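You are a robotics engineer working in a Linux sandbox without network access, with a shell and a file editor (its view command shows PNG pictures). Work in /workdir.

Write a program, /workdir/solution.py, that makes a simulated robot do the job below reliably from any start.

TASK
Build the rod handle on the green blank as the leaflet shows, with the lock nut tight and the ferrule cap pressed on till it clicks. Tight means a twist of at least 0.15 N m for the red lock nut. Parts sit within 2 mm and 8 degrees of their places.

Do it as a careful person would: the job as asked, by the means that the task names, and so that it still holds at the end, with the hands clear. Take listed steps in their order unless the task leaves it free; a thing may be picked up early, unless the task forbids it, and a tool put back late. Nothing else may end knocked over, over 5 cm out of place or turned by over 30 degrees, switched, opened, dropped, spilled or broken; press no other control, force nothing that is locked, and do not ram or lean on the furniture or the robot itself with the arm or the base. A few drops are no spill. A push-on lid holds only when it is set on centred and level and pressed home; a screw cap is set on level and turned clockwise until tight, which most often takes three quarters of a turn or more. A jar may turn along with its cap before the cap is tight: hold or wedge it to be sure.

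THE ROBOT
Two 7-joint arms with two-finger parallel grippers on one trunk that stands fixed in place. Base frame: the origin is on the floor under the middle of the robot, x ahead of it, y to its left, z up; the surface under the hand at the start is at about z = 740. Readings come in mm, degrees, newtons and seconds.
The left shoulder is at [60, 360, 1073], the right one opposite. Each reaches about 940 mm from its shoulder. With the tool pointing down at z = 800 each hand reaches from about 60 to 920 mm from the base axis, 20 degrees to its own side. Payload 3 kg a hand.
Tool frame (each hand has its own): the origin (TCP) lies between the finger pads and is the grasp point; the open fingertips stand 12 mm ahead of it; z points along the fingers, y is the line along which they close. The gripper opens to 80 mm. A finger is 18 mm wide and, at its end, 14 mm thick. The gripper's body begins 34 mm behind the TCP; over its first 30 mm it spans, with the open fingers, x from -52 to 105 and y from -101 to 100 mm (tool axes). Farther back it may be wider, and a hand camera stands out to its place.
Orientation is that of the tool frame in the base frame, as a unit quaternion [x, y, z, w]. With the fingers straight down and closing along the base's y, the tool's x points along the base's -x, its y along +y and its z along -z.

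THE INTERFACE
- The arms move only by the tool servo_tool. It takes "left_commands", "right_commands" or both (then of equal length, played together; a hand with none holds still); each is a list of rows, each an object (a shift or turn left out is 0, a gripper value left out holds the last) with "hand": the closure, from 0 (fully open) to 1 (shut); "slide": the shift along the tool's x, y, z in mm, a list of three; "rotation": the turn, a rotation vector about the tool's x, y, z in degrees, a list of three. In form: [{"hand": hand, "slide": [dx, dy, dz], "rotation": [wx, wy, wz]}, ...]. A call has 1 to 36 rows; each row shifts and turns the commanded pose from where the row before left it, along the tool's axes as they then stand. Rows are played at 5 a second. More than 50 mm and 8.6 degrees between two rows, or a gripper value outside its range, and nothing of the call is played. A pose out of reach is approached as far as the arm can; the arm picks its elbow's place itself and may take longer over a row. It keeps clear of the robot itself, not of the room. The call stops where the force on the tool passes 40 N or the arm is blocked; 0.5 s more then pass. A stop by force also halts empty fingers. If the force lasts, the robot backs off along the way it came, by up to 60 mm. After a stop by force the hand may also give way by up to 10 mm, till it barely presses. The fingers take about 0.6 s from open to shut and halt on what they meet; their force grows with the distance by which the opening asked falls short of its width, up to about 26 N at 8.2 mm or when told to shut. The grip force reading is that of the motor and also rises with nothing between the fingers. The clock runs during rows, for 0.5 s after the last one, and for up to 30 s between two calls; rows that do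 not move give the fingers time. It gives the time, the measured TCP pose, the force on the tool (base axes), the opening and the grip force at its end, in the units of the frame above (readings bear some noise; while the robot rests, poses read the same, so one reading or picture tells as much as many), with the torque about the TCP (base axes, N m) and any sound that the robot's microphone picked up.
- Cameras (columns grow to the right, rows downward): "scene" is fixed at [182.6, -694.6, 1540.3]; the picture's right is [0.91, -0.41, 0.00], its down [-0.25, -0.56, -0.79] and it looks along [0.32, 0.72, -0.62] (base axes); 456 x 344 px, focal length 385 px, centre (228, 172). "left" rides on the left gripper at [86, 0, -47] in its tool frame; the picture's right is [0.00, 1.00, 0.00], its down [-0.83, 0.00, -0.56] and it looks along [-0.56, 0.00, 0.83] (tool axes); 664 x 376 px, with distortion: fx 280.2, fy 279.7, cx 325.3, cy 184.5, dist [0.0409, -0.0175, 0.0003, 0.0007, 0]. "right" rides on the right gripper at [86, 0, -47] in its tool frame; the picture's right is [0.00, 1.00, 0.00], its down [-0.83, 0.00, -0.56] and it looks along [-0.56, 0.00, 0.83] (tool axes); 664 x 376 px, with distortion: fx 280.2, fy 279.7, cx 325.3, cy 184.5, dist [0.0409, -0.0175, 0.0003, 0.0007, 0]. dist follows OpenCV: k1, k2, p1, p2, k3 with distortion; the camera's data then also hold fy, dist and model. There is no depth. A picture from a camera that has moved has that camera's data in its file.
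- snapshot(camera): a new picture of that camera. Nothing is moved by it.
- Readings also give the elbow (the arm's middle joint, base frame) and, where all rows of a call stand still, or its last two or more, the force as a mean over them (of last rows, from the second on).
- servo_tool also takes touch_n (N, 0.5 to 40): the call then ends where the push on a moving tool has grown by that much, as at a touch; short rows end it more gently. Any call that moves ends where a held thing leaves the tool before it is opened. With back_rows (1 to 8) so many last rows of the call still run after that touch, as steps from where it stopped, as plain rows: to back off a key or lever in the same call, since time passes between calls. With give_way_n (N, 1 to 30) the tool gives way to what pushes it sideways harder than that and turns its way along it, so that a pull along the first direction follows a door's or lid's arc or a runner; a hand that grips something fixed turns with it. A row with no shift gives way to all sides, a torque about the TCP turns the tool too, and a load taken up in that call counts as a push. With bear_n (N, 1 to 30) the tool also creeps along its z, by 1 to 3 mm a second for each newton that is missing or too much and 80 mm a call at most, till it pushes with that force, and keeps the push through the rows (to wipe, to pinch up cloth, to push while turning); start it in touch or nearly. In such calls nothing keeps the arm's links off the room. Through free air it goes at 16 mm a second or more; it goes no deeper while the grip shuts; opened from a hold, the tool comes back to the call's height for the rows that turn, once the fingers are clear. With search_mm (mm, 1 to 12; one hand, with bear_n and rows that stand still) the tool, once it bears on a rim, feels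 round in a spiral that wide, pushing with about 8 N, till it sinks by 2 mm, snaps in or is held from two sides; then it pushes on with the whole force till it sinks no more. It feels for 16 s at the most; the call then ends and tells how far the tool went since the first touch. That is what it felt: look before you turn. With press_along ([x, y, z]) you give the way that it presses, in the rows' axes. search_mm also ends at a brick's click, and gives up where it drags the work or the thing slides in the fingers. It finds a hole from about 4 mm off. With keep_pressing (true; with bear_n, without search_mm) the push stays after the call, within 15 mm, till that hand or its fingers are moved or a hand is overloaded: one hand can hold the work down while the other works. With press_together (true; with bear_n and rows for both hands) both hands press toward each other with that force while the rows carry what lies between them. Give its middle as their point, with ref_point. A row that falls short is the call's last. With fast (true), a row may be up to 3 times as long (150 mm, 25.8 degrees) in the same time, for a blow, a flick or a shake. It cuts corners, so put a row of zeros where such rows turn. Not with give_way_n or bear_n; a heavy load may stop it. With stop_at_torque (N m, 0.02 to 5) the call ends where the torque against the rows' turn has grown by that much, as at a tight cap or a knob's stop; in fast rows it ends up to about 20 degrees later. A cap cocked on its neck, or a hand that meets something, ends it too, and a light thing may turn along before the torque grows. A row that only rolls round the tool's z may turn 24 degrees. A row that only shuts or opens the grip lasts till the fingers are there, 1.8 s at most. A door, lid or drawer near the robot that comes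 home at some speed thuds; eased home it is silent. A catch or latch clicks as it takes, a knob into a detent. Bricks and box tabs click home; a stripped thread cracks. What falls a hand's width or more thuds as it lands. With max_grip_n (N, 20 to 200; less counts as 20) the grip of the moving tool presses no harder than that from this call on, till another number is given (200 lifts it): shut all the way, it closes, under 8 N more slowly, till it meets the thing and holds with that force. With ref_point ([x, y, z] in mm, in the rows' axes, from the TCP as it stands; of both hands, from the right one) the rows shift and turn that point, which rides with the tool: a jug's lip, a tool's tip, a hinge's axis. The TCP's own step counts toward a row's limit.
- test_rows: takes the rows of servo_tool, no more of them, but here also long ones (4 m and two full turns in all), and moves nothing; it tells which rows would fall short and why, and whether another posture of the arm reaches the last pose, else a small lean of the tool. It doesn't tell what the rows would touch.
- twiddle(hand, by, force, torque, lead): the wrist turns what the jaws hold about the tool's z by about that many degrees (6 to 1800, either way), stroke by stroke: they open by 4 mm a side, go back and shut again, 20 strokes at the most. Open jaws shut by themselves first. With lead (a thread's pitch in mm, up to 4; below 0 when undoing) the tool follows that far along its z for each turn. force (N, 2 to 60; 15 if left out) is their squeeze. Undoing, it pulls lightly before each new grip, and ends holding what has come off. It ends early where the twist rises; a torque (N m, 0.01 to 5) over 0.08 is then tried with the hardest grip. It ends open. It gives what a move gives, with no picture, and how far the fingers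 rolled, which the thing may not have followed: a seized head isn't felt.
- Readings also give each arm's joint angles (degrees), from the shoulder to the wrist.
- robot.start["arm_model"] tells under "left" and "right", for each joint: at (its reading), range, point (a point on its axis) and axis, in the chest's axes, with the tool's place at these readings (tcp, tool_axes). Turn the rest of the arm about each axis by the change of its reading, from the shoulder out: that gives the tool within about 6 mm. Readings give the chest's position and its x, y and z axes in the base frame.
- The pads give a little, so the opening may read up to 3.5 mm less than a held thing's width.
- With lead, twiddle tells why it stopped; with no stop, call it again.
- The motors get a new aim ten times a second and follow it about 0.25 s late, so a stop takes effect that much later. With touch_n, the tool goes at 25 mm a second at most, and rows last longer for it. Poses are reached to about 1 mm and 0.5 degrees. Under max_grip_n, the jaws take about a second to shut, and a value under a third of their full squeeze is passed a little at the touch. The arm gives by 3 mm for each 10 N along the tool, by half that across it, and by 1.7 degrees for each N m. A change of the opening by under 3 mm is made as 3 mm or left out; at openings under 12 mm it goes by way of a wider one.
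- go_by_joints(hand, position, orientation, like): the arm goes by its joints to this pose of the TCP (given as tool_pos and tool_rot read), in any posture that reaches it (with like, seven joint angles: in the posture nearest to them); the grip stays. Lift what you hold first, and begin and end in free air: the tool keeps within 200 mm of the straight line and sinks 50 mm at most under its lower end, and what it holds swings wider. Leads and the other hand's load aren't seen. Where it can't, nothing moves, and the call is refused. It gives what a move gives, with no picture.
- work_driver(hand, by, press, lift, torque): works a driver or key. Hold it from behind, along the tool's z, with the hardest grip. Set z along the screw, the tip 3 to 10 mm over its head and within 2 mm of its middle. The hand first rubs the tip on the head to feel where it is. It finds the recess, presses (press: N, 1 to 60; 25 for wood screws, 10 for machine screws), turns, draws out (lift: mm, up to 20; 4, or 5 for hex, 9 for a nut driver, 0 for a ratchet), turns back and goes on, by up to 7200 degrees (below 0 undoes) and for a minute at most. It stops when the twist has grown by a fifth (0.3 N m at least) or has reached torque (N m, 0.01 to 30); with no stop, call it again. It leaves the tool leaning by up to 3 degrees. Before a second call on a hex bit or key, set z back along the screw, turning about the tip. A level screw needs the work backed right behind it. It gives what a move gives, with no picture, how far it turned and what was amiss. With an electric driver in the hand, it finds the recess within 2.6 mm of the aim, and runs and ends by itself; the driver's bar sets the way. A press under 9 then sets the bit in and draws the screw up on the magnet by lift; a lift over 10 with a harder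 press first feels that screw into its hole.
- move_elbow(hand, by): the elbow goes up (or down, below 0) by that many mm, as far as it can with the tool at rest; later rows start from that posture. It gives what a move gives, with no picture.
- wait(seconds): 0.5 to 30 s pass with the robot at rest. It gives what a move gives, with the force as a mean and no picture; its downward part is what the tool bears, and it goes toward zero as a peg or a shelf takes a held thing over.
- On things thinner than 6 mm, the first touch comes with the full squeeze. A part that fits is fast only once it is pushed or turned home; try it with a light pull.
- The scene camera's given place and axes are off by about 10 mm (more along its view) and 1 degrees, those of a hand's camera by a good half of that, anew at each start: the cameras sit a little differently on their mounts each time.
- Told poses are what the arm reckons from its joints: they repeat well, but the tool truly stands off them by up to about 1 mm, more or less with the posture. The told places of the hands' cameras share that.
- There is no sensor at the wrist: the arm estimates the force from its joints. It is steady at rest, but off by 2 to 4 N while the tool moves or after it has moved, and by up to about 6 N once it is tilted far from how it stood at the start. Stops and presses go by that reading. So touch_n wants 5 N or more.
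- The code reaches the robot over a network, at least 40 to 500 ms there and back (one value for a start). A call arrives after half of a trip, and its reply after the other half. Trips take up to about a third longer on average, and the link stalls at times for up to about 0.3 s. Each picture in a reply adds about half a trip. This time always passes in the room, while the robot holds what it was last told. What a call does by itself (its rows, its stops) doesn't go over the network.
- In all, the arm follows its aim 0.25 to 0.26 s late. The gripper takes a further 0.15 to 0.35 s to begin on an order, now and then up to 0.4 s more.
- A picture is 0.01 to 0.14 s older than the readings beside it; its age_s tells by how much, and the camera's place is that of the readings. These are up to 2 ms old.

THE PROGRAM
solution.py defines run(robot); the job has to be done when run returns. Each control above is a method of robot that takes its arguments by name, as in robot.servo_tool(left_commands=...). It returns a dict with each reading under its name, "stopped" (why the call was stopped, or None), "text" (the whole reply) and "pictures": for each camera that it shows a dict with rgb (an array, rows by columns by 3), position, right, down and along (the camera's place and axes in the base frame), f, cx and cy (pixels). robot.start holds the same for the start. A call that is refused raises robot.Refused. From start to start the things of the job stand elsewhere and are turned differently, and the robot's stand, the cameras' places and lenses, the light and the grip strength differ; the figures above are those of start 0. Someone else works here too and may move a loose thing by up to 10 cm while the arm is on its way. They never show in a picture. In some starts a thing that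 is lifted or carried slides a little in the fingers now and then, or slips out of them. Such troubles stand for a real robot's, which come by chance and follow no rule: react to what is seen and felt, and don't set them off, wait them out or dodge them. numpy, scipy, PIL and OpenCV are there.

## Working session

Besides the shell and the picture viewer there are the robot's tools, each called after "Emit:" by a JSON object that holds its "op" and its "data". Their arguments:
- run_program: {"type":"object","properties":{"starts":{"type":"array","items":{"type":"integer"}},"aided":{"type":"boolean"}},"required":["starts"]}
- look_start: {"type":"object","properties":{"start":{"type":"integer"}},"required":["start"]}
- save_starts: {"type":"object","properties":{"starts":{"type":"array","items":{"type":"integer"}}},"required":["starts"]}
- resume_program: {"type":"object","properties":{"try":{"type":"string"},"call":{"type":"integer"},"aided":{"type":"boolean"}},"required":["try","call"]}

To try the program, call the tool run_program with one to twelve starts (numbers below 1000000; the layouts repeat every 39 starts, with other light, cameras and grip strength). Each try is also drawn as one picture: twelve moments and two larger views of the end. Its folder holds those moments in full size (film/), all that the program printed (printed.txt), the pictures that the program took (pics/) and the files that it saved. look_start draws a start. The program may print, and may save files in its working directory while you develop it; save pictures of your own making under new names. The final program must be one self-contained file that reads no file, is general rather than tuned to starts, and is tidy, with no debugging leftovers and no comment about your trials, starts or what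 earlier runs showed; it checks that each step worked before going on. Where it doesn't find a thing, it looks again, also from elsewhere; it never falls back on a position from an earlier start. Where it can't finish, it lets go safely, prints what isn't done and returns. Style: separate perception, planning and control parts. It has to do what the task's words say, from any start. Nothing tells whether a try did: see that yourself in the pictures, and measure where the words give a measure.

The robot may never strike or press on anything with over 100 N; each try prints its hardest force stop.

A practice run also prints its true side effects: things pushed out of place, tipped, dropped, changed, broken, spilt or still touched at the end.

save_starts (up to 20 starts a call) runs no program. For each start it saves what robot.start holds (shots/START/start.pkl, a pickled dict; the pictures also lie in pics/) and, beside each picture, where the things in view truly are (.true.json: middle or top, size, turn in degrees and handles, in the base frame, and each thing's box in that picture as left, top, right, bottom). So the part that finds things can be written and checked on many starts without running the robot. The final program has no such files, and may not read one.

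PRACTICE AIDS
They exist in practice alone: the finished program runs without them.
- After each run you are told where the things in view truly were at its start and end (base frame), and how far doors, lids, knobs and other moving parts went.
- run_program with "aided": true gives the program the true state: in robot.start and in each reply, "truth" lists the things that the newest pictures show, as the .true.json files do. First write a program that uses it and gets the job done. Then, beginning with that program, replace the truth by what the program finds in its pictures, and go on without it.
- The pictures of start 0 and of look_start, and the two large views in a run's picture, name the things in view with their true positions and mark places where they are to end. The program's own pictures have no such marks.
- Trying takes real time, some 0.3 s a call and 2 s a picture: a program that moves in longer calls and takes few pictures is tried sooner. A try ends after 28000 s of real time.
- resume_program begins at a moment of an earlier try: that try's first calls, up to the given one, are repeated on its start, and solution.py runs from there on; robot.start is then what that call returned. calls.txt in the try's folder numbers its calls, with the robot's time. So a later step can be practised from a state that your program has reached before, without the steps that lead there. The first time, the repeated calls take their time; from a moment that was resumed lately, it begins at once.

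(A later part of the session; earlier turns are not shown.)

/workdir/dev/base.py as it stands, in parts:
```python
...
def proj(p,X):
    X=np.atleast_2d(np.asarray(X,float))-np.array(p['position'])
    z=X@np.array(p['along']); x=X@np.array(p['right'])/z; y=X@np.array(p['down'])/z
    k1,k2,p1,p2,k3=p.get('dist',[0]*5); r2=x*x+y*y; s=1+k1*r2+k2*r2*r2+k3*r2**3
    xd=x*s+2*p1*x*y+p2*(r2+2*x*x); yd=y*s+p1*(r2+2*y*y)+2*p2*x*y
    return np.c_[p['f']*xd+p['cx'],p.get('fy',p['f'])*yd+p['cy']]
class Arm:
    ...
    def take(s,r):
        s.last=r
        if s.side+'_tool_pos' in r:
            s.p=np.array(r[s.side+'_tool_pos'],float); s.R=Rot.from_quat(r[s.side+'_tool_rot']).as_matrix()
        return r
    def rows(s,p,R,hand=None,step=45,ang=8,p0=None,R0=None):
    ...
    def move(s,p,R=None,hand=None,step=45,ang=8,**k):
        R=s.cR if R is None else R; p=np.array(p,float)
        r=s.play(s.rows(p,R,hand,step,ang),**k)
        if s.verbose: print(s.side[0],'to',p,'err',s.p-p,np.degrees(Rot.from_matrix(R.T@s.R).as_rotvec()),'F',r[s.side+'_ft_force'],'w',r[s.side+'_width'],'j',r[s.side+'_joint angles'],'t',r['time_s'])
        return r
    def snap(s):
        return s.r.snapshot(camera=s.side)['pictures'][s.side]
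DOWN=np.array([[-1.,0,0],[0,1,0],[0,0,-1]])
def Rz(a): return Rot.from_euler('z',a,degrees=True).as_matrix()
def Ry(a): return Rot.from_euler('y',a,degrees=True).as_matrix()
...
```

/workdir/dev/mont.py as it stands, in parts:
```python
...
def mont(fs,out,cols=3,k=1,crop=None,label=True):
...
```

Emit:
{"op": "resume_program", "data": {"try": "009_start0", "call": 440, "aided": true}}

```text
start 0: the program ran to its end; ended at 750 s after 121 calls; force stops 0; side effects: none; picture: runs/010_start0/film.png
truly, at the start (base frame, mm): rubber butt ring middle [424.0, -51.0, 749.0], turned -91.0 degrees; pale cork ring middle [451.0, 101.0, 746.0], turned 86.0 degrees; dark cork ring middle [563.0, 177.0, 746.0], turned 121.0 degrees; pale cork ring middle [702.0, -81.0, 746.0], turned 82.0 degrees; pale cork ring middle [510.0, 88.0, 746.0], turned 62.0 degrees; dark cork ring middle [670.0, 249.0, 746.0], turned 157.0 degrees; pale cork ring middle [502.0, 164.0, 746.0], turned 72.0 degrees; gold trim ring middle [592.0, 252.0, 744.0], turned 75.0 degrees; reel seat middle [619.0, -104.0, 777.0], turned 100.0 degrees; sliding hood middle [607.0, -332.0, 747.0], turned 135.0 degrees; tapered fore grip middle [708.0, 162.0, 757.0], turned -8.0 degrees; winding check middle [463.0, -126.0, 744.0], turned -70.0 degrees; red lock nut middle [354.0, -178.0, 746.0], turned 3.0 degrees; yellow ferrule cap middle [567.0, -70.0, 749.0], turned 73.0 degrees
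truly, at the end (base frame, mm): rubber butt ring middle [615.0, 20.0, 775.0], turned -91.0 degrees; pale cork ring middle [615.0, 20.0, 790.0], turned 86.0 degrees; dark cork ring middle [615.0, 20.0, 803.0], turned 122.0 degrees; pale cork ring middle [615.0, 20.0, 815.0], turned 82.0 degrees; pale cork ring middle [615.0, 20.0, 828.0], turned 64.0 degrees; dark cork ring middle [615.0, 20.0, 841.0], turned 112.0 degrees; pale cork ring middle [615.0, 20.0, 853.0], turned 69.0 degrees; gold trim ring middle [615.0, 20.0, 864.0], turned 72.0 degrees; reel seat middle [615.0, 20.0, 905.0], turned 77.0 degrees; sliding hood middle [615.0, 20.0, 916.0], turned 63.0 degrees; tapered fore grip middle [615.0, 20.0, 959.0], turned -5.0 degrees; winding check middle [615.0, 20.0, 980.0], turned -69.0 degrees; red lock nut middle [615.0, 20.0, 929.0], turned -31.0 degrees; yellow ferrule cap middle [615.0, 20.0, 1008.0], turned 73.0 degrees; leaflet middle [863.0, 320.0, 873.0], turned -90.0 degrees
0, 0, -69.0), ('red', 929.0, 0, -31.0), ('yel', 1009.0, 0, 73.0)]
r to [ 615.    20.2 1017. ] err [-0.1  0.1  3.1] [ 0.   -0.23  0.11] F [3.4, -1.9, 7.3] w 17.4 j [-2.8, 32.2, 46.1, 91.8, -24.9, 66.6, 48.9] t 740.0
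[('tap', 959.0, 0, -5.0), ('win', 980.0, 0, -69.0), ('red', 929.0, 0, -31.0), ('yel', 1009.0, 0, 73.0)]
RESYNC
r to [ 615.    20.2 1015. ] err [-0.1  0.2  5. ] [ 0.   -0.23  0.11] F [2.5, -2.6, 11.0] w 17.4 j [-2.8, 32.2, 46.1, 91.9, -24.9, 66.5, 48.9] t 740.8
[('tap', 959.0, 0, -5.0), ('win', 980.0, 0, -69.0), ('red', 929.0, 0, -31.0), ('yel', 1009.0, 0, 73.0)]
r to [ 614.9   20.4 1018. ] err [0.2 0.1 2. ] [ 0.   -0.11  0.  ] F [2.0, -3.3, 14.6] w 17.4 j [-2.7, 32.2, 46.0, 91.9, -24.9, 66.4, 48.9] t 741.5
[('tap', 959.0, 0, -5.0), ('win', 980.0, 0, -69.0), ('red', 929.0, 0, -31.0), ('yel', 1009.0, 0, 73.0)]
r to [ 614.9   20.4 1016. ] err [0.3 0.1 3.9] [ 0.   -0.23  0.  ] F [0.7, -4.3, 18.3] w 17.4 j [-2.7, 32.2, 46.0, 91.9, -24.9, 66.4, 49.0] t 742.3
[('tap', 959.0, 0, -5.0), ('win', 980.0, 0, -69.0), ('red', 929.0, 0, -31.0), ('yel', 1009.0, 0, 73.0)]
HEARD snap
RESYNC
r to [ 614.9   20.4 1014. ] err [ 0.6 -0.3  4.8] [ 0.   -0.23  0.  ] F [0.7, -4.8, 21.4] w 17.4 j [-2.6, 32.2, 45.9, 91.9, -25.0, 66.2, 49.0] t 743.0
[('tap', 959.0, 0, -5.0), ('win', 980.0, 0, -69.0), ('red', 929.0, 0, -31.0), ('yel', 1008.0, 0, 73.0)]
r to [ 615.5   20.1 1016.8] err [0.1 0.3 1.3] [0. 0. 0.] F [0.4, -5.3, 23.3] w 17.5 j [-2.6, 32.2, 45.8, 92.1, -25.1, 66.0, 49.0] t 743.8
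[('tap', 959.0, 0, -5.0), ('win', 980.0, 0, -69.0), ('red', 929.0, 0, -31.0), ('yel', 1008.0, 0, 73.0)]
r to [ 615.5   20.1 1014.8] err [0.1 0.2 1.8] [0. 0. 0.] F [-0.8, -5.5, 24.6] w 17.4 j [-2.6, 32.3, 45.8, 92.1, -25.1, 65.9, 49.0] t 744.5
[('tap', 959.0, 0, -5.0), ('win', 980.0, 0, -69.0), ('red', 929.0, 0, -31.0), ('yel', 1008.0, 0, 73.0)]
r to [ 615.5   20.1 1012.8] err [0.  0.2 3.8] [-0.    0.   -0.11] F [-1.2, -6.6, 28.1] w 17.4 j [-2.6, 32.3, 45.8, 92.1, -25.1, 65.9, 49.0] t 745.2
[('tap', 959.0, 0, -5.0), ('win', 980.0, 0, -69.0), ('red', 929.0, 0, -31.0), ('yel', 1008.0, 0, 73.0)]
RESYNC
r to [ 615.    20.2 1060. ] err [ -0.8   0.1 -10.4] [-0.34  0.46 -0.11] F [1.4, 0.0, -0.1] w 48.4 j [-2.8, 30.3, 46.5, 89.8, -22.7, 69.7, 47.6] t 747.8
[('tap', 959.0, 0, -5.0), ('win', 980.0, 0, -69.0), ('red', 929.0, 0, -31.0), ('yel', 1008.0, 0, 73.0)]
r to [ 560. -330. 1080.] err [-0.7 -0.4  1.8] [-0.11 -0.    0.  ] F [1.9, 0.9, 1.8] w 48.4 j [-37.0, -11.0, 38.4, 126.6, 8.2, 62.2, -3.1] t 750.0
```

```bash
cd /workdir; cat runs/010_start0/printed.txt | sed 's/j \[.*//' | cut -c1-200 | head -90
```

```text
38.3 0.1
[[ 0.21  0.33  0.06  0.1  -0.02 -0.05 -0.04  0.09 -0.15 -0.2 ]
 [ 0.23  0.21  0.21  0.21  0.21  0.2   0.08  0.07  0.05  0.02]
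 [-0.04  0.01  0.04  0.04  0.13 -0.05 -0.11  0.18  0.03  0.34]] [0.03 0.15 0.06] [('gol', 864.0, 0, 72.0), ('ree', 905.0, 0, 97.0), ('sli', 916.0, 0, 84.0), ('red', 929.0, 0, -6.0)]
26.9 26.0
[[ 0.63  0.74  0.43  0.38  0.11  0.21  0.33  0.15  0.11  0.1 ]
 [-0.24 -0.15 -0.23 -0.19 -0.18 -0.13 -0.2  -0.07 -0.09 -0.14]
 [ 0.67  0.65  0.45  0.42  0.63  0.2   0.45  0.29  0.15  0.36]] [ 0.32 -0.16  0.43] [('gol', 864.0, 0, 72.0), ('ree', 905.0, 0, 90.0), ('sli', 916.0, 0, 76.0), ('red', 929.0, 0, -17.0)]
27.2 26.3
[[ 0.47  0.53  0.35  0.35  0.41  0.14  0.18  0.29  0.26  0.14]
 [-0.19 -0.29 -0.08 -0.21 -0.34  0.01 -0.11 -0.08 -0.21 -0.11]
 [ 0.43  0.37  0.27  0.51  0.6  -0.03  0.3   0.32  0.58  0.45]] [ 0.31 -0.16  0.38] [('gol', 864.0, 0, 72.0), ('ree', 905.0, 0, 77.0), ('sli', 916.0, 0, 62.0), ('red', 929.0, 0, -31.0)]
38.1 0.0
[[ 0.21  0.05  0.31  0.04 -0.02 -0.06  0.02 -0.07 -0.24 -0.21]
 [-0.03  0.03 -0.03  0.   -0.02  0.   -0.01 -0.09 -0.12  0.1 ]
 [-0.25 -0.36  0.17  0.03  0.   -0.24 -0.33 -0.36 -0.38 -0.01]] [ 0.   -0.02 -0.17] [('gol', 864.0, 0, 72.0), ('ree', 905.0, 0, 78.0), ('sli', 916.0, 0, 63.0), ('red', 929.0, 0, -31.0)]
l to [ 708.  162. 1060.] err [-0.6 -1.2 -0.4] [-0.34  0.   -0.11] F [0.8, 0.1, 0.1] w 44.0 
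l to [708. 162. 785.] err [-1.1 -0.9 -0.3] [-0.23 -0.11 -0.  ] F [-1.8, -0.2, 1.7] w 44.0 
l to [708. 162. 765.] err [ 0.2 -0.1 -0.1] [-0.23 -0.11 -0.  ] F [-0.9, -0.4, 1.8] w 44.0 
l to [ 708.  162. 1060.] err [ 0.2  0.1 -0.5] [ 0.11  0.23 -0.  ] F [2.1, 0.9, -0.5] w 24.9 
l to [ 615.    20.2 1060. ] err [ 0.5  0.9 -0.4] [0.11 0.11 0.  ] F [0.2, -0.9, 0.2] w 24.9 
l to [ 615.    20.2 1039. ] err [-0.3 -0.2  0.6] [0.11 0.   0.  ] F [-1.4, -0.2, 0.2] w 24.9 
STOP stopped in row 3 (left hand): the force on the tool changed by as much as was asked; the commanded pose now lies on the row's line, as far along as the tool got
l to [615.   20.2 998. ] err [ 0.2 -0.2 35.2] [0.11 0.11 0.  ] F [0.7, 1.4, 1.4] w 24.9 
l to [ 615.    20.2 1060. ] err [-0.4 -0.8  0.1] [0. 0. 0.] F [1.9, -0.8, 0.7] w 47.9 
[('ree', 905.0, 0, 77.0), ('sli', 916.0, 0, 63.0), ('tap', 959.0, 0, -5.0), ('red', 929.0, 0, -31.0)]
l to [ 560.  330. 1080.] err [-0.3 -0.9  0.6] [0.23 0.   0.11] F [-0.1, -1.1, 1.7] w 47.9 
r to [ 463. -126. 1060.] err [ 0.5  0.3 -1. ] [ 0.11 -0.69  0.34] F [1.7, -1.1, 0.4] w 44.1 
RESYNC
r to [ 463.  -126.   774.5] err [ 3.9  1.1 -1.1] [ 0.11 -0.46  0.34] F [1.7, -0.2, 1.2] w 44.1 
r to [ 463.  -126.   754.5] err [-0.2 -1.   0.5] [-0.11 -0.11  0.  ] F [2.2, 0.8, 1.1] w 44.1 
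r to [ 463. -126. 1060.] err [-0.8 -1.8 -0.2] [-0.11 -0.11  0.  ] F [0.8, -1.3, 0.6] w 20.8 
r to [ 615.    20.2 1060. ] err [-1.6 -1.1  0.8] [-0.   -0.11  0.  ] F [1.1, -1.2, 0.7] w 20.8 
r to [ 615.    20.2 1028.5] err [ 0.   0.6 -0.6] [-0.11 -0.11  0.  ] F [1.6, -0.6, 1.4] w 20.8 
r to [615.   20.2 998. ] err [ 0.2  0.  -0.9] [-0.11 -0.11  0.  ] F [0.4, -0.4, 1.2] w 20.8 
r to [ 615.    20.2 1060. ] err [ 0.4 -0.7 -0.9] [-0.   -0.11  0.  ] F [1.0, -0.8, 1.2] w 47.9 
[('sli', 916.0, 0, 63.0), ('tap', 959.0, 0, -5.0), ('win', 980.0, 0, -69.0), ('red', 929.0, 0, -31.0)]
r to [ 560. -330. 1080.] err [ 0.5 -0.3 -1.2] [-0.12 -0.11 -0.11] F [1.5, 1.4, 1.1] w 47.9 
r to [ 567.  -70. 1060.] err [-0.6 -0.6  0.4] [0.11 0.   0.  ] F [1.6, -0.7, 0.6] w 43.8 
r to [567. -70. 777.] err [0.4 0.4 1. ] [ 0.11 -0.    0.  ] F [1.4, -0.6, 0.7] w 43.8 
STOP stopped in row 1 (right hand): the force on the tool changed by as much as was asked; the commanded pose now lies on the row's line, as far along as the tool got
r to [567. -70. 757.] err [0.1 0.  3.2] [ 0.   -0.   -0.11] F [2.0, -1.9, 2.0] w 43.7 
r to [ 567.  -70. 1060.] err [-0.3 -0.3 -0.2] [ 0.11  0.   -0.  ] F [0.4, -0.7, 0.4] w 17.4 
r to [ 615.    20.2 1060. ] err [ 0.1 -0.6 -0.5] [ 0.11  0.   -0.  ] F [1.1, -0.2, 1.2] w 17.4 
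r to [ 615.    20.2 1031. ] err [-0.6 -0.2  0.7] [ 0.11  0.   -0.  ] F [1.9, 0.7, 1.6] w 17.4 
r to [ 615.    20.2 1029. ] err [0.2 0.5 0.7] [ 0.11  0.   -0.  ] F [1.1, 0.6, 2.6] w 17.4 
[('tap', 959.0, 0, -5.0), ('win', 980.0, 0, -69.0), ('red', 929.0, 0, -31.0), ('yel', 1018.0, 0, 73.0)]
r to [ 615.    20.2 1027. ] err [0.3 0.2 1. ] [ 0.11  0.   -0.  ] F [2.1, 0.6, 3.5] w 17.4 
[('tap', 959.0, 0, -5.0), ('win', 980.0, 0, -69.0), ('red', 929.0, 0, -31.0), ('yel', 1017.0, 0, 73.0)]
r to [ 615.    20.2 1025. ] err [0.  0.3 0. ] [ 0.11  0.   -0.  ] F [1.9, 0.1, 2.3] w 17.4 
[('tap', 959.0, 0, -5.0), ('win', 980.0, 0, -69.0), ('red', 929.0, 0, -31.0), ('yel', 1014.0, 0, 73.0)]
r to [ 615.    20.2 1023. ] err [0.1 0.1 0.8] [ 0.11  0.   -0.  ] F [1.4, -0.5, 1.9] w 17.4 
[('tap', 959.0, 0, -5.0), ('win', 980.0, 0, -69.0), ('red', 929.0, 0, -31.0), ('yel', 1013.0, 0, 73.0)]
r to [ 615.    20.2 1021. ] err [-0.1  0.1  0.5] [ 0.11  0.   -0.  ] F [1.8, -0.8, 2.4] w 17.4 
[('tap', 959.0, 0, -5.0), ('win', 980.0, 0, -69.0), ('red', 929.0, 0, -31.0), ('yel', 1010.0, 0, 73.0)]
r to [ 615.    20.2 1019. ] err [-0.1  0.1  1.2] [ 0.11 -0.11  0.  ] F [3.5, -1.3, 3.6] w 17.4 
[('tap', 959.0, 0, -5.0), ('win', 980.0, 0, -69.0), ('red', 929.0, 0, -31.0), ('yel', 1009.0, 0, 73.0)]
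r to [ 615.    20.2 1017. ] err [-0.1  0.1  3.1] [ 0.   -0.23  0.11] F [3.4, -1.9, 7.3] w 17.4 
[('tap', 959.0, 0, -5.0), ('win', 980.0, 0, -69.0), ('red', 929.0, 0, -31.0), ('yel', 1009.0, 0, 73.0)]
RESYNC
r to [ 615.    20.2 1015. ] err [-0.1  0.2  5. ] [ 0.   -0.23  0.11] F [2.5, -2.6, 11.0] w 17.4 
[('tap', 959.0, 0, -5.0), ('win', 980.0, 0, -69.0), ('red', 929.0, 0, -31.0), ('yel', 1009.0, 0, 73.0)]
r to [ 614.9   20.4 1018. ] err [0.2 0.1 2. ] [ 0.   -0.11  0.  ] F [2.0, -3.3, 14.6] w 17.4 
[('tap', 959.0, 0, -5.0), ('win', 980.0, 0, -69.0), ('red', 929.0, 0, -31.0), ('yel', 1009.0, 0, 73.0)]
r to [ 614.9   20.4 1016. ] err [0.3 0.1 3.9] [ 0.   -0.23  0.  ] F [0.7, -4.3, 18.3] w 17.4 
[('tap', 959.0, 0, -5.0), ('win', 980.0, 0, -69.0), ('red', 929.0, 0, -31.0), ('yel', 1009.0, 0, 73.0)]
HEARD snap
RESYNC
r to [ 614.9   20.4 1014. ] err [ 0.6 -0.3  4.8] [ 0.   -0.23  0.  ] F [0.7, -4.8, 21.4] w 17.4 
[('tap', 959.0, 0, -5.0), ('win', 980.0, 0, -69.0), ('red', 929.0, 0, -31.0), ('yel', 1008.0, 0, 73.0)]
r to [ 615.5   20.1 1016.8] err [0.1 0.3 1.3] [0. 0. 0.] F [0.4, -5.3, 23.3] w 17.5 
[('tap', 959.0, 0, -5.0), ('win', 980.0, 0, -69.0), ('red', 929.0, 0, -31.0), ('yel', 1008.0, 0, 73.0)]
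r to [ 615.5   20.1 1014.8] err [0.1 0.2 1.8] [0. 0. 0.] F [-0.8, -5.5, 24.6] w 17.4 
[('tap', 959.0, 0, -5.0), ('win', 980.0, 0, -69.0), ('red', 929.0, 0, -31.0), ('yel', 1008.0, 0, 73.0)]
r to [ 615.5   20.1 1012.8] err [0.  0.2 3.8] [-0.    0.   -0.11] F [-1.2, -6.6, 28.1] w 17.4 
[('tap', 959.0, 0, -5.0), ('win', 980.0, 0, -69.0), ('red', 929.0, 0, -31.0), ('yel', 1008.0, 0, 73.0)]
RESYNC
r to [ 615.    20.2 1060. ] err [ -0.8   0.1 -10.4] [-0.34  0.46 -0.11] F [1.4, 0.0, -0.1] w 48.4 
[('tap', 959.0, 0, -5.0), ('win', 980.0, 0, -69.0), ('red', 929.0, 0, -31.0), ('yel', 1008.0, 0, 73.0)]
r to [ 560. -330. 1080.] err [-0.7 -0.4  1.8] [-0.11 -0.    0.  ] F [1.9, 0.9, 1.8] w 48.4 
```

```bash
cd /workdir
cat > dev/kin.py <<'E'
import numpy as np
from scipy.spatial.transform import Rotation as Rot
def rotm(a,t):
    K=np.array([[0,-a[2],a[1]],[a[2],0,-a[0]],[-a[1],a[0],0]]); return np.eye(3)+np.sin(t)*K+(1-np.cos(t))*K@K
class Kin:
    def __init__(s,m,chest):
        s.at=np.array(m['at']); s.range=np.array(m['range']); s.pt=np.array(m['point'])+chest; s.ax=np.array(m['axis']); s.ax/=np.linalg.norm(s.ax,axis=1)[:,None]
        s.tcp=np.array(m['tcp'])+chest; s.R0=np.array(m['tool_axes']).T
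    def frames(s,q):
        R=np.eye(3); t=np.zeros(3); out=[]
        for i in range(7):
            Ri=rotm(s.ax[i],np.radians(q[i]-s.at[i])); t=t+R@(s.pt[i]-Ri@s.pt[i]); R=R@Ri; out.append((R,t))
        return out
E
cat > /tmp/a.py <<'E'
import sys; sys.path.insert(0,'dev')
from base import *; from kin import *; from mont import mont
ims=[]
for i in (1,2,6,7,9,3):
    s=pickle.load(open(f'shots/{i}/start.pkl','rb')); p=s['pictures']['scene']; k=1.45
    im=cv2.resize(p['rgb'][:,:,::-1],None,fx=k,fy=k)
    for side in('left','right'):
        K=Kin(s['arm_model'][side],np.array(s['chest position']))
        W=K.pt[4]; fore=K.ax[4]*np.sign(K.ax[4]@(W-K.pt[3])); lat=K.ax[5]; F=K.tcp-K.R0[:,2]*207
        sp=[(W,50,0),(W+lat*80,50,1),(W-lat*80,10,2),(W-fore*100+lat*75,40,1),(W-fore*200+lat*20,55,0),(W-fore*290,60,0),(F,48,0),(F-K.R0[:,2]*40,45,0)]
        for c,r in (((0,0,-130),45),((-65,0,-125),25),((86,0,-47),20),((-42,0,-50),12),((0,75,-60),30),((0,-75,-60),30)):
            sp.append((K.tcp+K.R0@np.array(c),r,0))
        for c,r,col in sp:
            z=(c-p['position'])@p['along']
            if z>100: cv2.circle(im,tuple((proj(p,c)[0]*k).astype(int)),int(r*p['f']*k/z),[(0,255,0),(0,0,255),(255,0,0)][col],1)
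    ims.append(im)
mont(ims,'/tmp/m.png',3)
E
python3 /tmp/a.py
```

```text
(no output)
```

View /tmp/m.png

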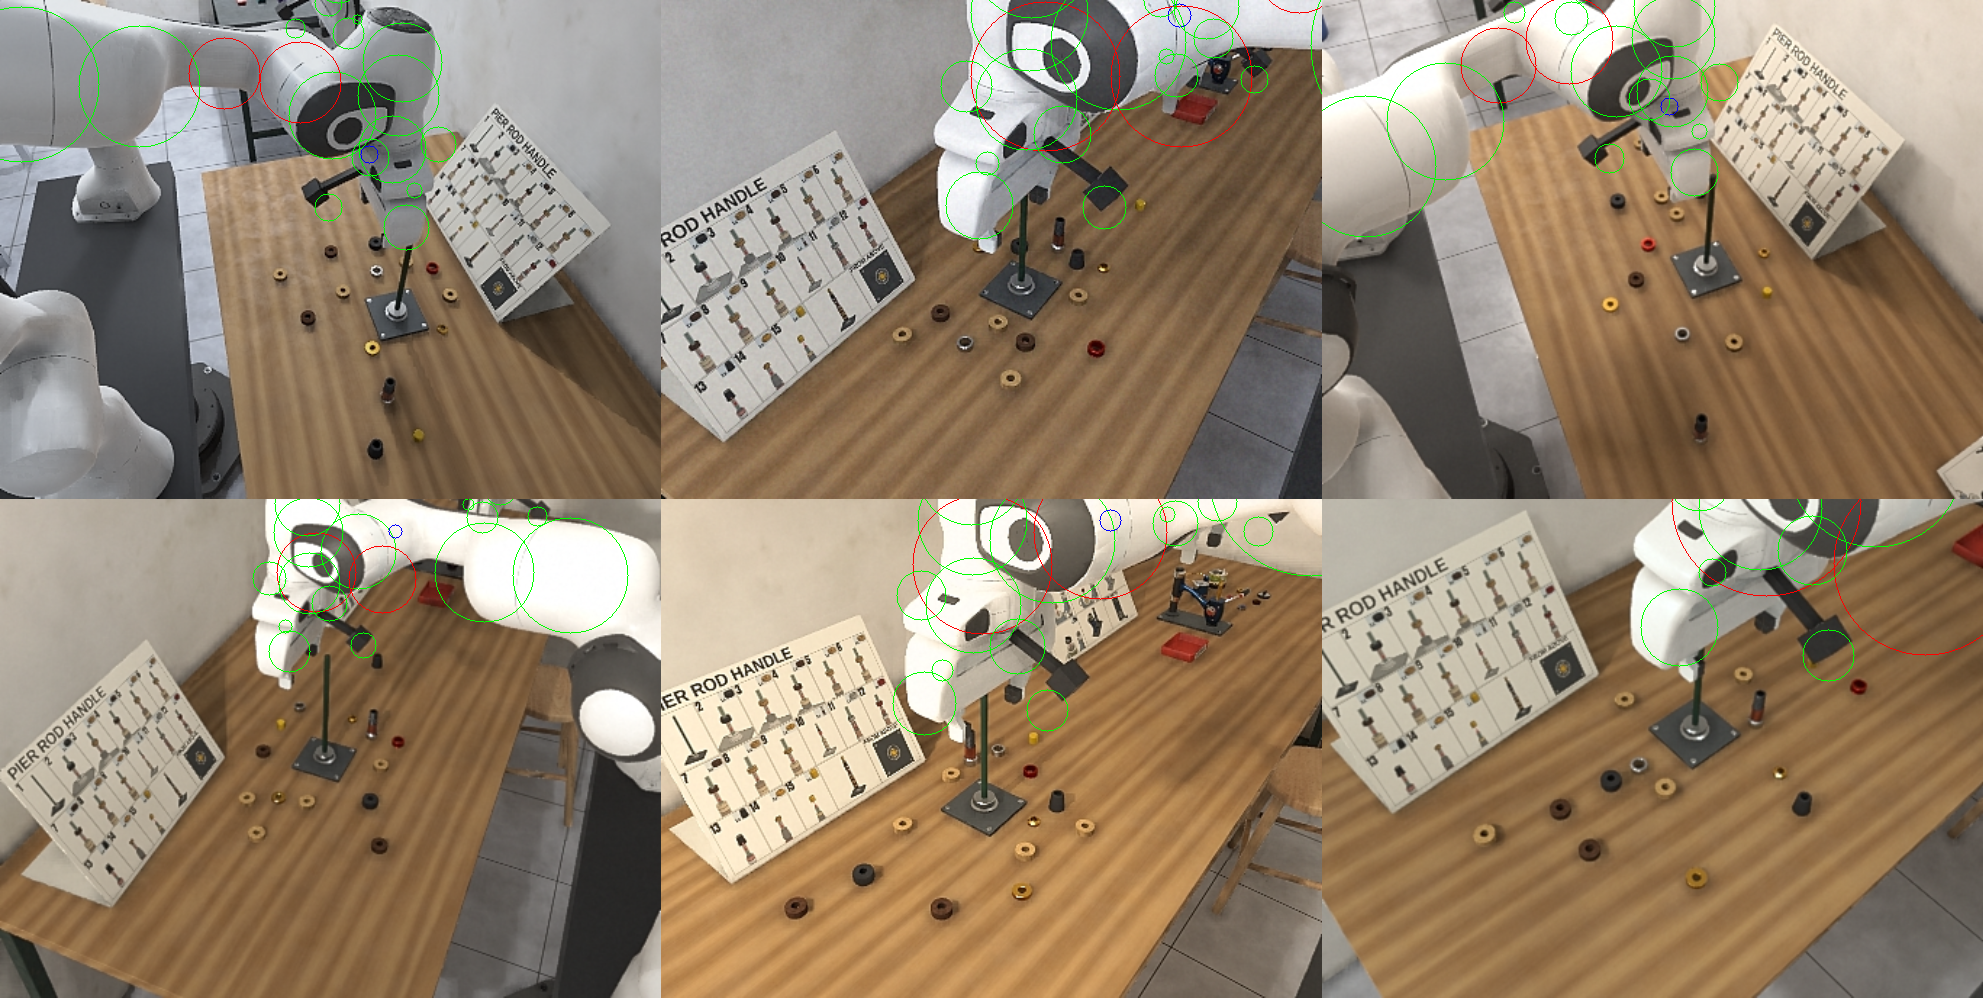

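```bash
cd /workdir; cat > solution.py <<'E'
import sys; sys.path.insert(0,'/workdir/dev')
from base import *
def run(robot):
    L=Arm(robot,'left'); A=Arm(robot,'right')
    L.move([430,330,1050],Rz(-90)@Ry(-56)@DOWN); L.move([430,330,930])
    A.move([430,-100,1100],DOWN); A.move([430,-100,830],DOWN)
    out=[]
    for yaw in (0,90,-90):
        A.move([430,-100,830],Rz(yaw)@DOWN); r=robot.snapshot(camera='left'); out.append(r)
    print(r.keys())
    pickle.dump((robot.start,out),open('hand.pkl','wb'))
E
```

```text
(no output)
```

Emit:
{"op": "run_program", "data": {"starts": [0]}}

```text
start 0: the program ran to its end; ended at 17 s after 10 calls; force stops 0; side effects: none; picture: runs/011_start0/film.png
truly, at the start (base frame, mm): rubber butt ring middle [424.0, -51.0, 749.0], turned -91.0 degrees; pale cork ring middle [451.0, 101.0, 746.0], turned 86.0 degrees; dark cork ring middle [563.0, 177.0, 746.0], turned 121.0 degrees; pale cork ring middle [702.0, -81.0, 746.0], turned 82.0 degrees; pale cork ring middle [510.0, 88.0, 746.0], turned 62.0 degrees; dark cork ring middle [670.0, 249.0, 746.0], turned 157.0 degrees; pale cork ring middle [502.0, 164.0, 746.0], turned 72.0 degrees; gold trim ring middle [592.0, 252.0, 744.0], turned 75.0 degrees; reel seat middle [619.0, -104.0, 777.0], turned 100.0 degrees; sliding hood middle [607.0, -332.0, 747.0], turned 135.0 degrees; tapered fore grip middle [708.0, 162.0, 757.0], turned -8.0 degrees; winding check middle [463.0, -126.0, 744.0], turned -70.0 degrees; red lock nut middle [354.0, -178.0, 746.0], turned 3.0 degrees; yellow ferrule cap middle [567.0, -70.0, 749.0], turned 73.0 degrees
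truly, at the end (base frame, mm): rubber butt ring middle [424.0, -51.0, 749.0], turned -91.0 degrees; pale cork ring middle [451.0, 101.0, 746.0], turned 86.0 degrees; dark cork ring middle [563.0, 177.0, 746.0], turned 121.0 degrees; pale cork ring middle [702.0, -81.0, 746.0], turned 82.0 degrees; pale cork ring middle [510.0, 88.0, 746.0], turned 62.0 degrees; dark cork ring middle [670.0, 249.0, 746.0], turned 157.0 degrees; pale cork ring middle [502.0, 164.0, 746.0], turned 72.0 degrees; reel seat middle [619.0, -104.0, 777.0], turned 100.0 degrees; sliding hood middle [607.0, -332.0, 747.0], turned 135.0 degrees; tapered fore grip middle [708.0, 162.0, 757.0], turned -8.0 degrees; winding check middle [463.0, -126.0, 744.0], turned -70.0 degrees; red lock nut middle [354.0, -178.0, 746.0], turned 3.0 degrees; yellow ferrule cap middle [567.0, -70.0, 749.0], turned 73.0 degrees; leaflet middle [863.0, 320.0, 873.0], turned -90.0 degrees
l to [ 430.  330. 1050.] err [ 0.1 -0.1 -0.1] [-0.14 -0.1   0.26] F [0.4, -1.4, 0.2] w 80.0 j [22.5, -25.1, -39.5, 150.4, 41.5, 70.4, -124.5] t 3.1
l to [430. 330. 930.] err [ 0.  -0.1 -0.6] [-0.18 -0.21  0.  ] F [0.6, -1.2, 0.1] w 80.0 j [28.7, -3.7, -45.9, 151.5, 56.2, 67.5, -147.0] t 4.3
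r to [ 430. -100. 1100.] err [0.1 0.  0.2] [0.11 0.   0.11] F [2.5, -2.0, -0.2] w 80.0 j [13.1, -18.9, 20.4, 133.2, 7.0, 64.8, 29.5] t 6.0
r to [ 430. -100.  830.] err [-0.6  0.1  0.6] [0.11 0.11 0.  ] F [0.9, 0.3, 0.2] w 80.0 j [13.3, 13.0, 19.9, 146.2, -11.7, 22.1, 43.6] t 7.8
r to [ 430. -100.  830.] err [-0.4  0.1  0.5] [0. 0. 0.] F [1.2, 0.2, 0.2] w 80.0 j [13.3, 13.0, 19.8, 146.2, -11.7, 21.9, 43.6] t 8.5
r to [ 430. -100.  830.] err [0.  0.3 0.9] [ 0.24  0.08 -0.16] F [2.2, -0.8, -0.7] w 80.0 j [-2.4, 15.0, 33.9, 145.7, -22.0, 23.1, -39.0] t 11.7
r to [ 430. -100.  830.] err [-0.3 -0.2  0.2] [0.08 0.24 0.  ] F [1.6, -1.1, 1.0] w 80.0 j [51.3, 12.6, -14.7, 146.4, 9.6, 21.6, 118.1] t 17.0
dict_keys(['stopped', 'text', 'taken', 'pictures'])
```

```bash
cd /workdir; cat > /tmp/a.py <<'E'
import sys,glob; sys.path.insert(0,'dev')
from base import *; from kin import *; from mont import mont
st,out=pickle.load(open(glob.glob('runs/011*/**/hand.pkl',recursive=True)[0],'rb'))
ims=[]
for r in out:
    p=r['pictures']['left']; T=np.array(r['right_tool_pos'])
    p['position']=p['position']+p['right']*(-8)
    xs,zs=np.meshgrid(np.arange(200,-200,-0.62),np.arange(340,-30,-0.62))
    X=np.c_[T[0]+xs.ravel(),np.full(xs.size,T[1]),T[2]+zs.ravel()]
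    uv=proj(p,X).astype(np.float32).reshape(*xs.shape,2)
    im=cv2.remap(p['rgb'][:,:,::-1].copy(),uv[...,0],uv[...,1],cv2.INTER_CUBIC)
    for x in range(-150,200,50): 
        c=int((200-x)/.62); cv2.line(im,(c,0),(c,999),(0,200,0),1); cv2.putText(im,str(x),(c,12),0,.45,(0,0,255))
    for z in range(0,340,50): 
        c=int((340-z)/.62); cv2.line(im,(0,c),(999,c),(0,200,0),1); cv2.putText(im,str(z),(0,c),0,.45,(0,0,255))
    ims.append(im)
print(p['position'])
mont(ims,'/tmp/m.png',3)
E
python3 /tmp/a.py
```

```text
Traceback (most recent call last):
  File "/tmp/a.py", line 6, in <module>
    p=r['pictures']['left']; T=np.array(r['right_tool_pos'])
                                        ~^^^^^^^^^^^^^^^^^^
KeyError: 'right_tool_pos'
```

View /tmp/m.png

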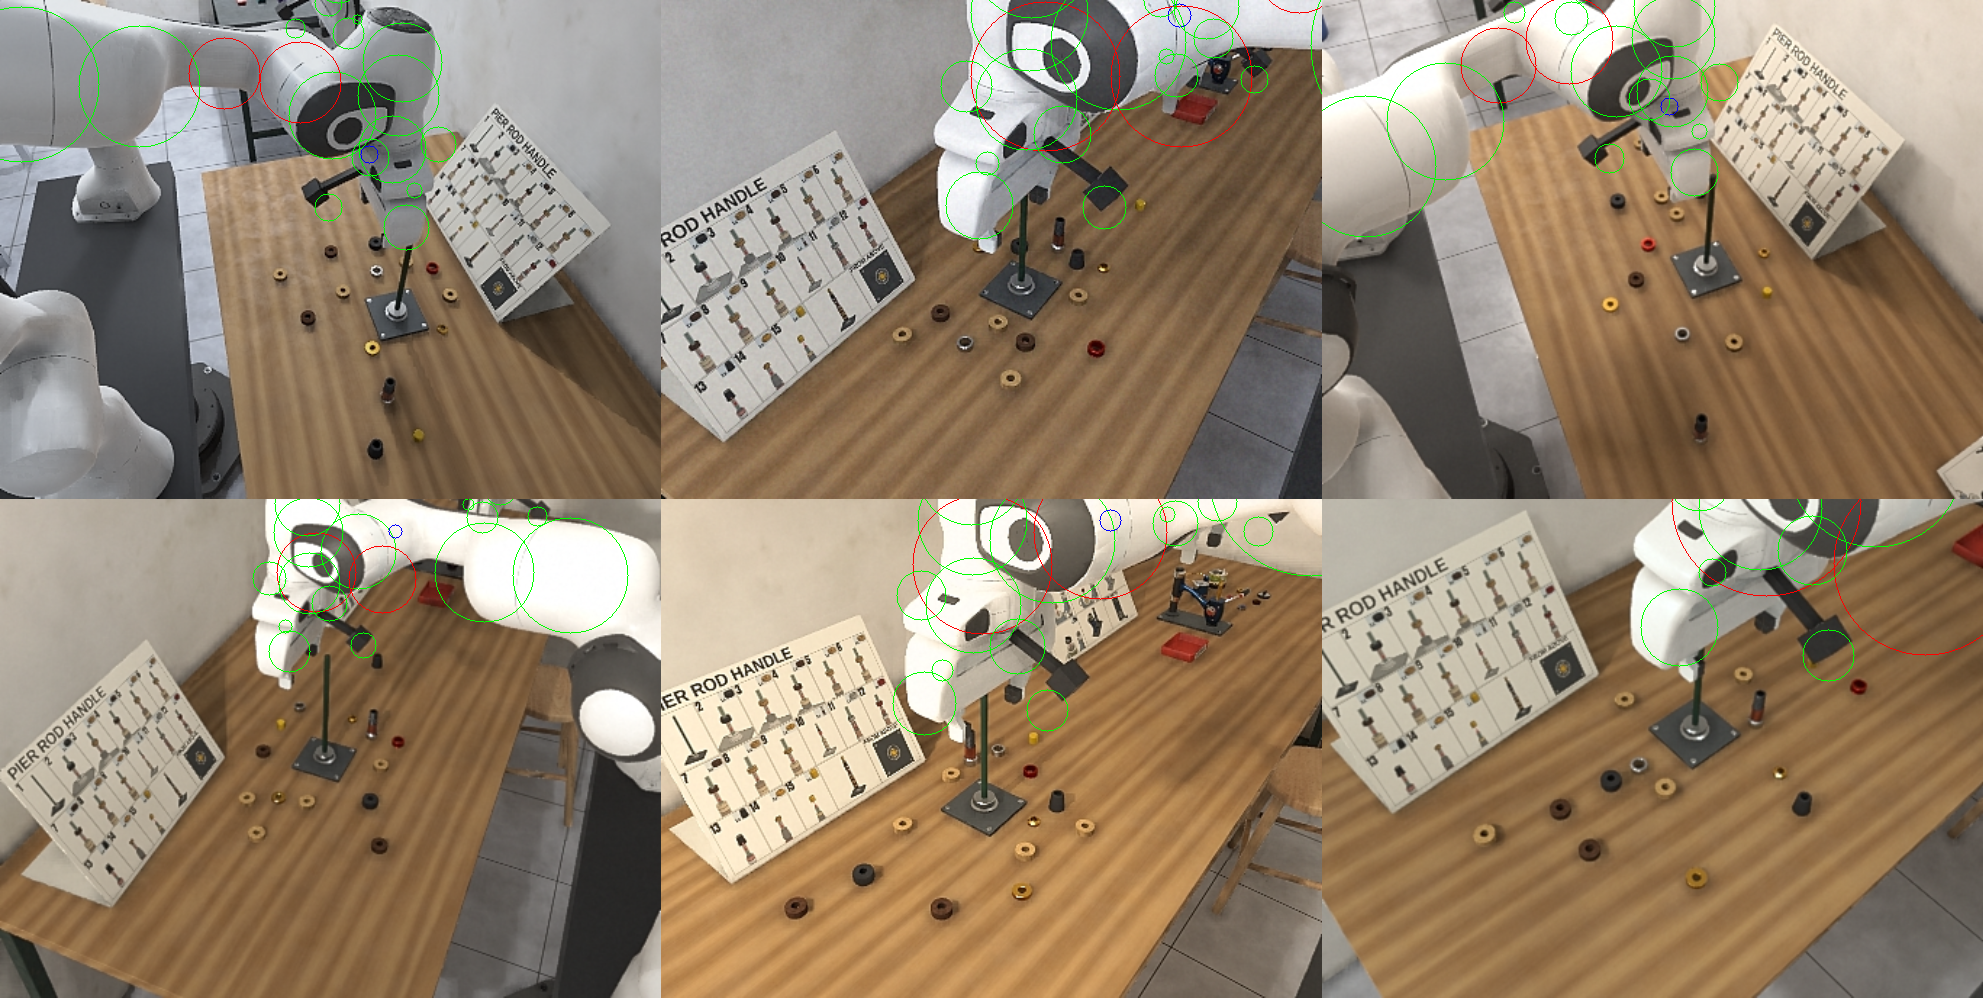

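```bash
cd /workdir; sed -i "s/T=np.array(r\['right_tool_pos'\])/T=np.array([430,-100,830.5])/" /tmp/a.py; python3 /tmp/a.py
```

```text
[422.2  415.99 885.19]
```

View /tmp/m.png

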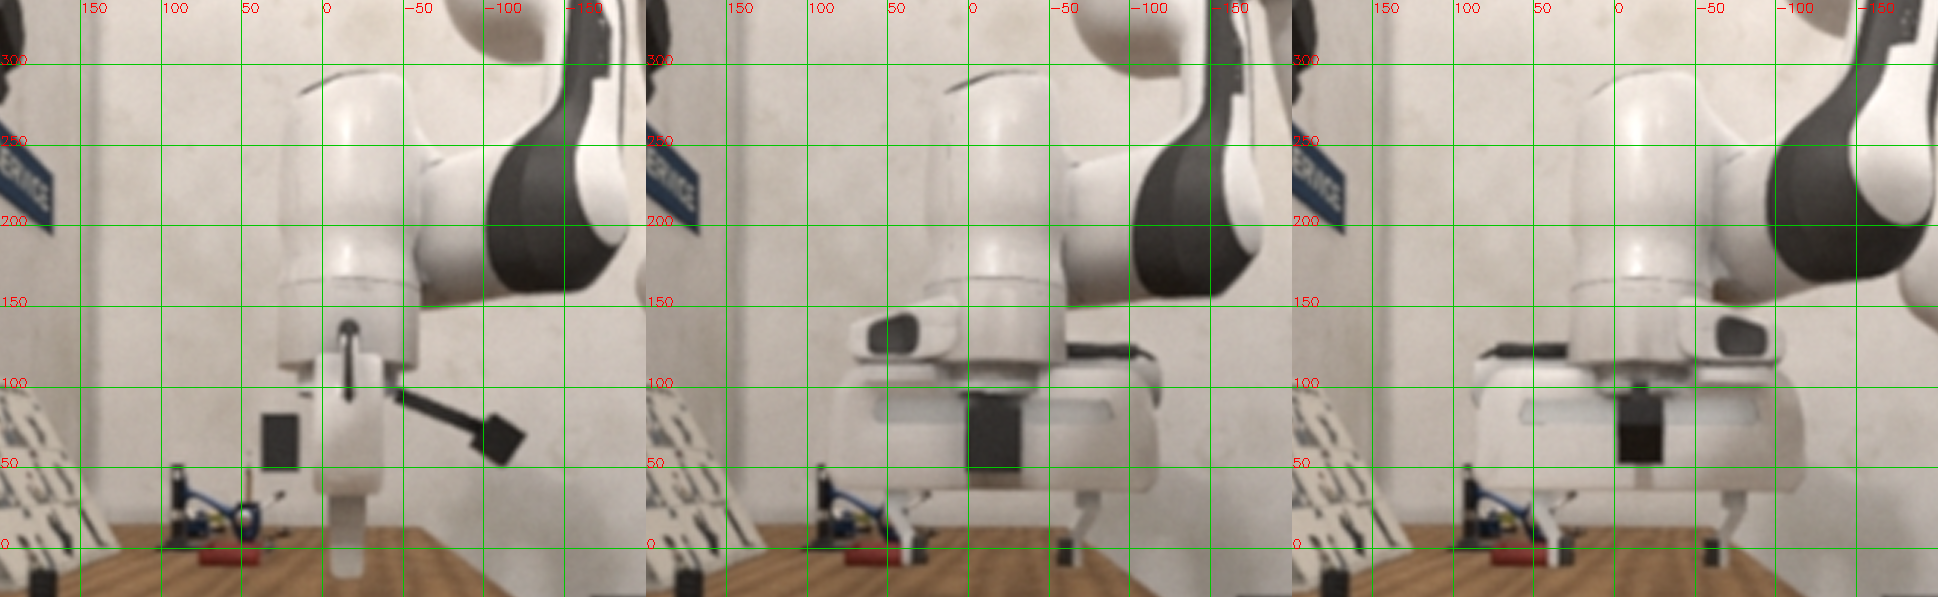

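```bash
cd /workdir
cat > solution.py <<'E'
import sys; sys.path.insert(0,'/workdir/dev')
from base import *
def run(robot):
    L=Arm(robot,'left'); A=Arm(robot,'right'); out=[]
    R=Ry(22)@DOWN
    for x,h in ((470,0),(690,0.75)):
        rl=L.rows(np.array([x,190,1075.]),R,h); rr=A.rows(np.array([x,-190,1075.]),R,h)
        n=max(len(rl),len(rr),6); rl+=[{}]*(n-len(rl)); rr+=[{}]*(n-len(rr))
        r=robot.servo_tool(left_commands=rl,right_commands=rr)
        r=robot.wait(seconds=0.5)
        for a in (L,A): a.take(r); a.cp=a.p.copy(); a.cR=a.R.copy()
        for a in (L,A): out.append((a.side,r,a.snap()))
    pickle.dump((robot.start,out),open('survey.pkl','wb'))
E
```

```text
(no output)
```

Emit:
{"op": "run_program", "data": {"starts": [0,1,2], "aided": true}}

```text
start 0: the program ran to its end; ended at 6 s after 8 calls; force stops 0; side effects: none; picture: runs/012_start0/film.png
truly, at the start (base frame, mm): rubber butt ring middle [424.0, -51.0, 749.0], turned -91.0 degrees; pale cork ring middle [451.0, 101.0, 746.0], turned 86.0 degrees; dark cork ring middle [563.0, 177.0, 746.0], turned 121.0 degrees; pale cork ring middle [702.0, -81.0, 746.0], turned 82.0 degrees; pale cork ring middle [510.0, 88.0, 746.0], turned 62.0 degrees; dark cork ring middle [670.0, 249.0, 746.0], turned 157.0 degrees; pale cork ring middle [502.0, 164.0, 746.0], turned 72.0 degrees; gold trim ring middle [592.0, 252.0, 744.0], turned 75.0 degrees; reel seat middle [619.0, -104.0, 777.0], turned 100.0 degrees; sliding hood middle [607.0, -332.0, 747.0], turned 135.0 degrees; tapered fore grip middle [708.0, 162.0, 757.0], turned -8.0 degrees; winding check middle [463.0, -126.0, 744.0], turned -70.0 degrees; red lock nut middle [354.0, -178.0, 746.0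], turned 3.0 degrees; yellow ferrule cap middle [567.0, -70.0, 749.0], turned 73.0 degrees
truly, at the end (base frame, mm): rubber butt ring middle [424.0, -51.0, 749.0], turned -91.0 degrees; pale cork ring middle [451.0, 101.0, 746.0], turned 86.0 degrees; dark cork ring middle [563.0, 177.0, 746.0], turned 121.0 degrees; pale cork ring middle [702.0, -81.0, 746.0], turned 82.0 degrees; pale cork ring middle [510.0, 88.0, 746.0], turned 62.0 degrees; dark cork ring middle [670.0, 249.0, 746.0], turned 157.0 degrees; pale cork ring middle [502.0, 164.0, 746.0], turned 72.0 degrees; gold trim ring middle [592.0, 252.0, 744.0], turned 75.0 degrees; reel seat middle [619.0, -104.0, 777.0], turned 100.0 degrees; sliding hood middle [607.0, -332.0, 747.0], turned 135.0 degrees; tapered fore grip middle [708.0, 162.0, 757.0], turned -8.0 degrees; winding check middle [463.0, -126.0, 744.0], turned -70.0 degrees; red lock nut middle [354.0, -178.0, 746.0], turned 3.0 degrees; yellow ferrule cap middle [567.0, -70.0, 749.0], turned 73.0 degrees; leaflet middle [863.0, 320.0, 873.0], turned -90.0 degrees

start 1: the program ran to its end; ended at 9 s after 8 calls; force stops 0; side effects: none; picture: runs/012_start1/film.png
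truly, at the start (base frame, mm): rubber butt ring middle [636.0, 23.0, 749.0], turned 65.0 degrees; pale cork ring middle [519.0, -95.0, 746.0], turned -16.0 degrees; dark cork ring middle [524.0, 29.0, 746.0], turned 153.0 degrees; pale cork ring middle [392.0, -11.0, 746.0], turned 25.0 degrees; pale cork ring middle [688.0, -50.0, 746.0], turned 78.0 degrees; dark cork ring middle [427.0, -142.0, 746.0], turned 30.0 degrees; pale cork ring middle [748.0, -166.0, 746.0], turned 55.0 degrees; gold trim ring middle [538.0, -247.0, 744.0], turned -148.0 degrees; reel seat middle [531.0, -356.0, 777.0], turned 107.0 degrees; sliding hood middle [611.0, -60.0, 747.0], turned 116.0 degrees; tapered fore grip middle [478.0, -442.0, 757.0], turned -155.0 degrees; winding check middle [698.0, -241.0, 744.0], turned 40.0 degrees; red lock nut middle [742.0, -83.0, 746.0], turned -178.0 degrees; yellow ferrule cap middle [561.0, -440.0, 749.0], turned 36.0 degrees
truly, at the end (base frame, mm): rubber butt ring middle [636.0, 23.0, 749.0], turned 65.0 degrees; pale cork ring middle [519.0, -95.0, 746.0], turned -16.0 degrees; dark cork ring middle [524.0, 29.0, 746.0], turned 153.0 degrees; pale cork ring middle [392.0, -11.0, 746.0], turned 25.0 degrees; pale cork ring middle [688.0, -50.0, 746.0], turned 78.0 degrees; dark cork ring middle [427.0, -142.0, 746.0], turned 30.0 degrees; pale cork ring middle [748.0, -166.0, 746.0], turned 55.0 degrees; gold trim ring middle [538.0, -247.0, 744.0], turned -148.0 degrees; reel seat middle [531.0, -356.0, 777.0], turned 107.0 degrees; sliding hood middle [611.0, -60.0, 747.0], turned 116.0 degrees; tapered fore grip middle [478.0, -442.0, 757.0], turned -155.0 degrees; winding check middle [698.0, -241.0, 744.0], turned 40.0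 degrees; red lock nut middle [742.0, -83.0, 746.0], turned -178.0 degrees; yellow ferrule cap middle [561.0, -440.0, 749.0], turned 36.0 degrees; leaflet middle [911.0, -46.0, 873.0], turned -89.0 degrees

start 2: the program ran to its end; ended at 6 s after 8 calls; force stops 0; side effects: none; picture: runs/012_start2/film.png
truly, at the start (base frame, mm): rubber butt ring middle [726.0, -124.0, 749.0], turned 87.0 degrees; pale cork ring middle [651.0, 68.0, 746.0], turned -142.0 degrees; dark cork ring middle [748.0, 101.0, 746.0], turned -13.0 degrees; pale cork ring middle [567.0, -65.0, 746.0], turned 37.0 degrees; pale cork ring middle [768.0, 179.0, 746.0], turned 51.0 degrees; dark cork ring middle [591.0, 77.0, 746.0], turned 164.0 degrees; pale cork ring middle [569.0, 157.0, 746.0], turned 160.0 degrees; gold trim ring middle [793.0, -87.0, 744.0], turned -90.0 degrees; reel seat middle [665.0, -166.0, 777.0], turned -30.0 degrees; sliding hood middle [671.0, 136.0, 747.0], turned 98.0 degrees; tapered fore grip middle [613.0, -146.0, 757.0], turned 110.0 degrees; winding check middle [565.0, -163.0, 744.0], turned -1.0 degrees; red lock nut middle [487.0, 26.0, 746.0], turned -180.0 degrees; yellow ferrule cap middle [588.0, -378.0, 749.0], turned 167.0 degrees
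truly, at the end (base frame, mm): rubber butt ring middle [726.0, -124.0, 749.0], turned 87.0 degrees; pale cork ring middle [651.0, 68.0, 746.0], turned -142.0 degrees; dark cork ring middle [748.0, 101.0, 746.0], turned -13.0 degrees; pale cork ring middle [567.0, -65.0, 746.0], turned 37.0 degrees; pale cork ring middle [768.0, 179.0, 746.0], turned 51.0 degrees; dark cork ring middle [591.0, 77.0, 746.0], turned 164.0 degrees; pale cork ring middle [569.0, 157.0, 746.0], turned 160.0 degrees; gold trim ring middle [793.0, -87.0, 744.0], turned -90.0 degrees; reel seat middle [665.0, -166.0, 777.0], turned -30.0 degrees; sliding hood middle [671.0, 136.0, 747.0], turned 98.0 degrees; tapered fore grip middle [613.0, -146.0, 757.0], turned 110.0 degrees; winding check middle [565.0, -163.0, 744.0], turned -1.0 degrees; red lock nut middle [487.0, 26.0, 746.0], turned -180.0 degrees; yellow ferrule cap middle [588.0, -378.0, 749.0], turned 167.0 degrees; leaflet middle [943.0, 262.0, 873.0], turned -92.0 degrees
```

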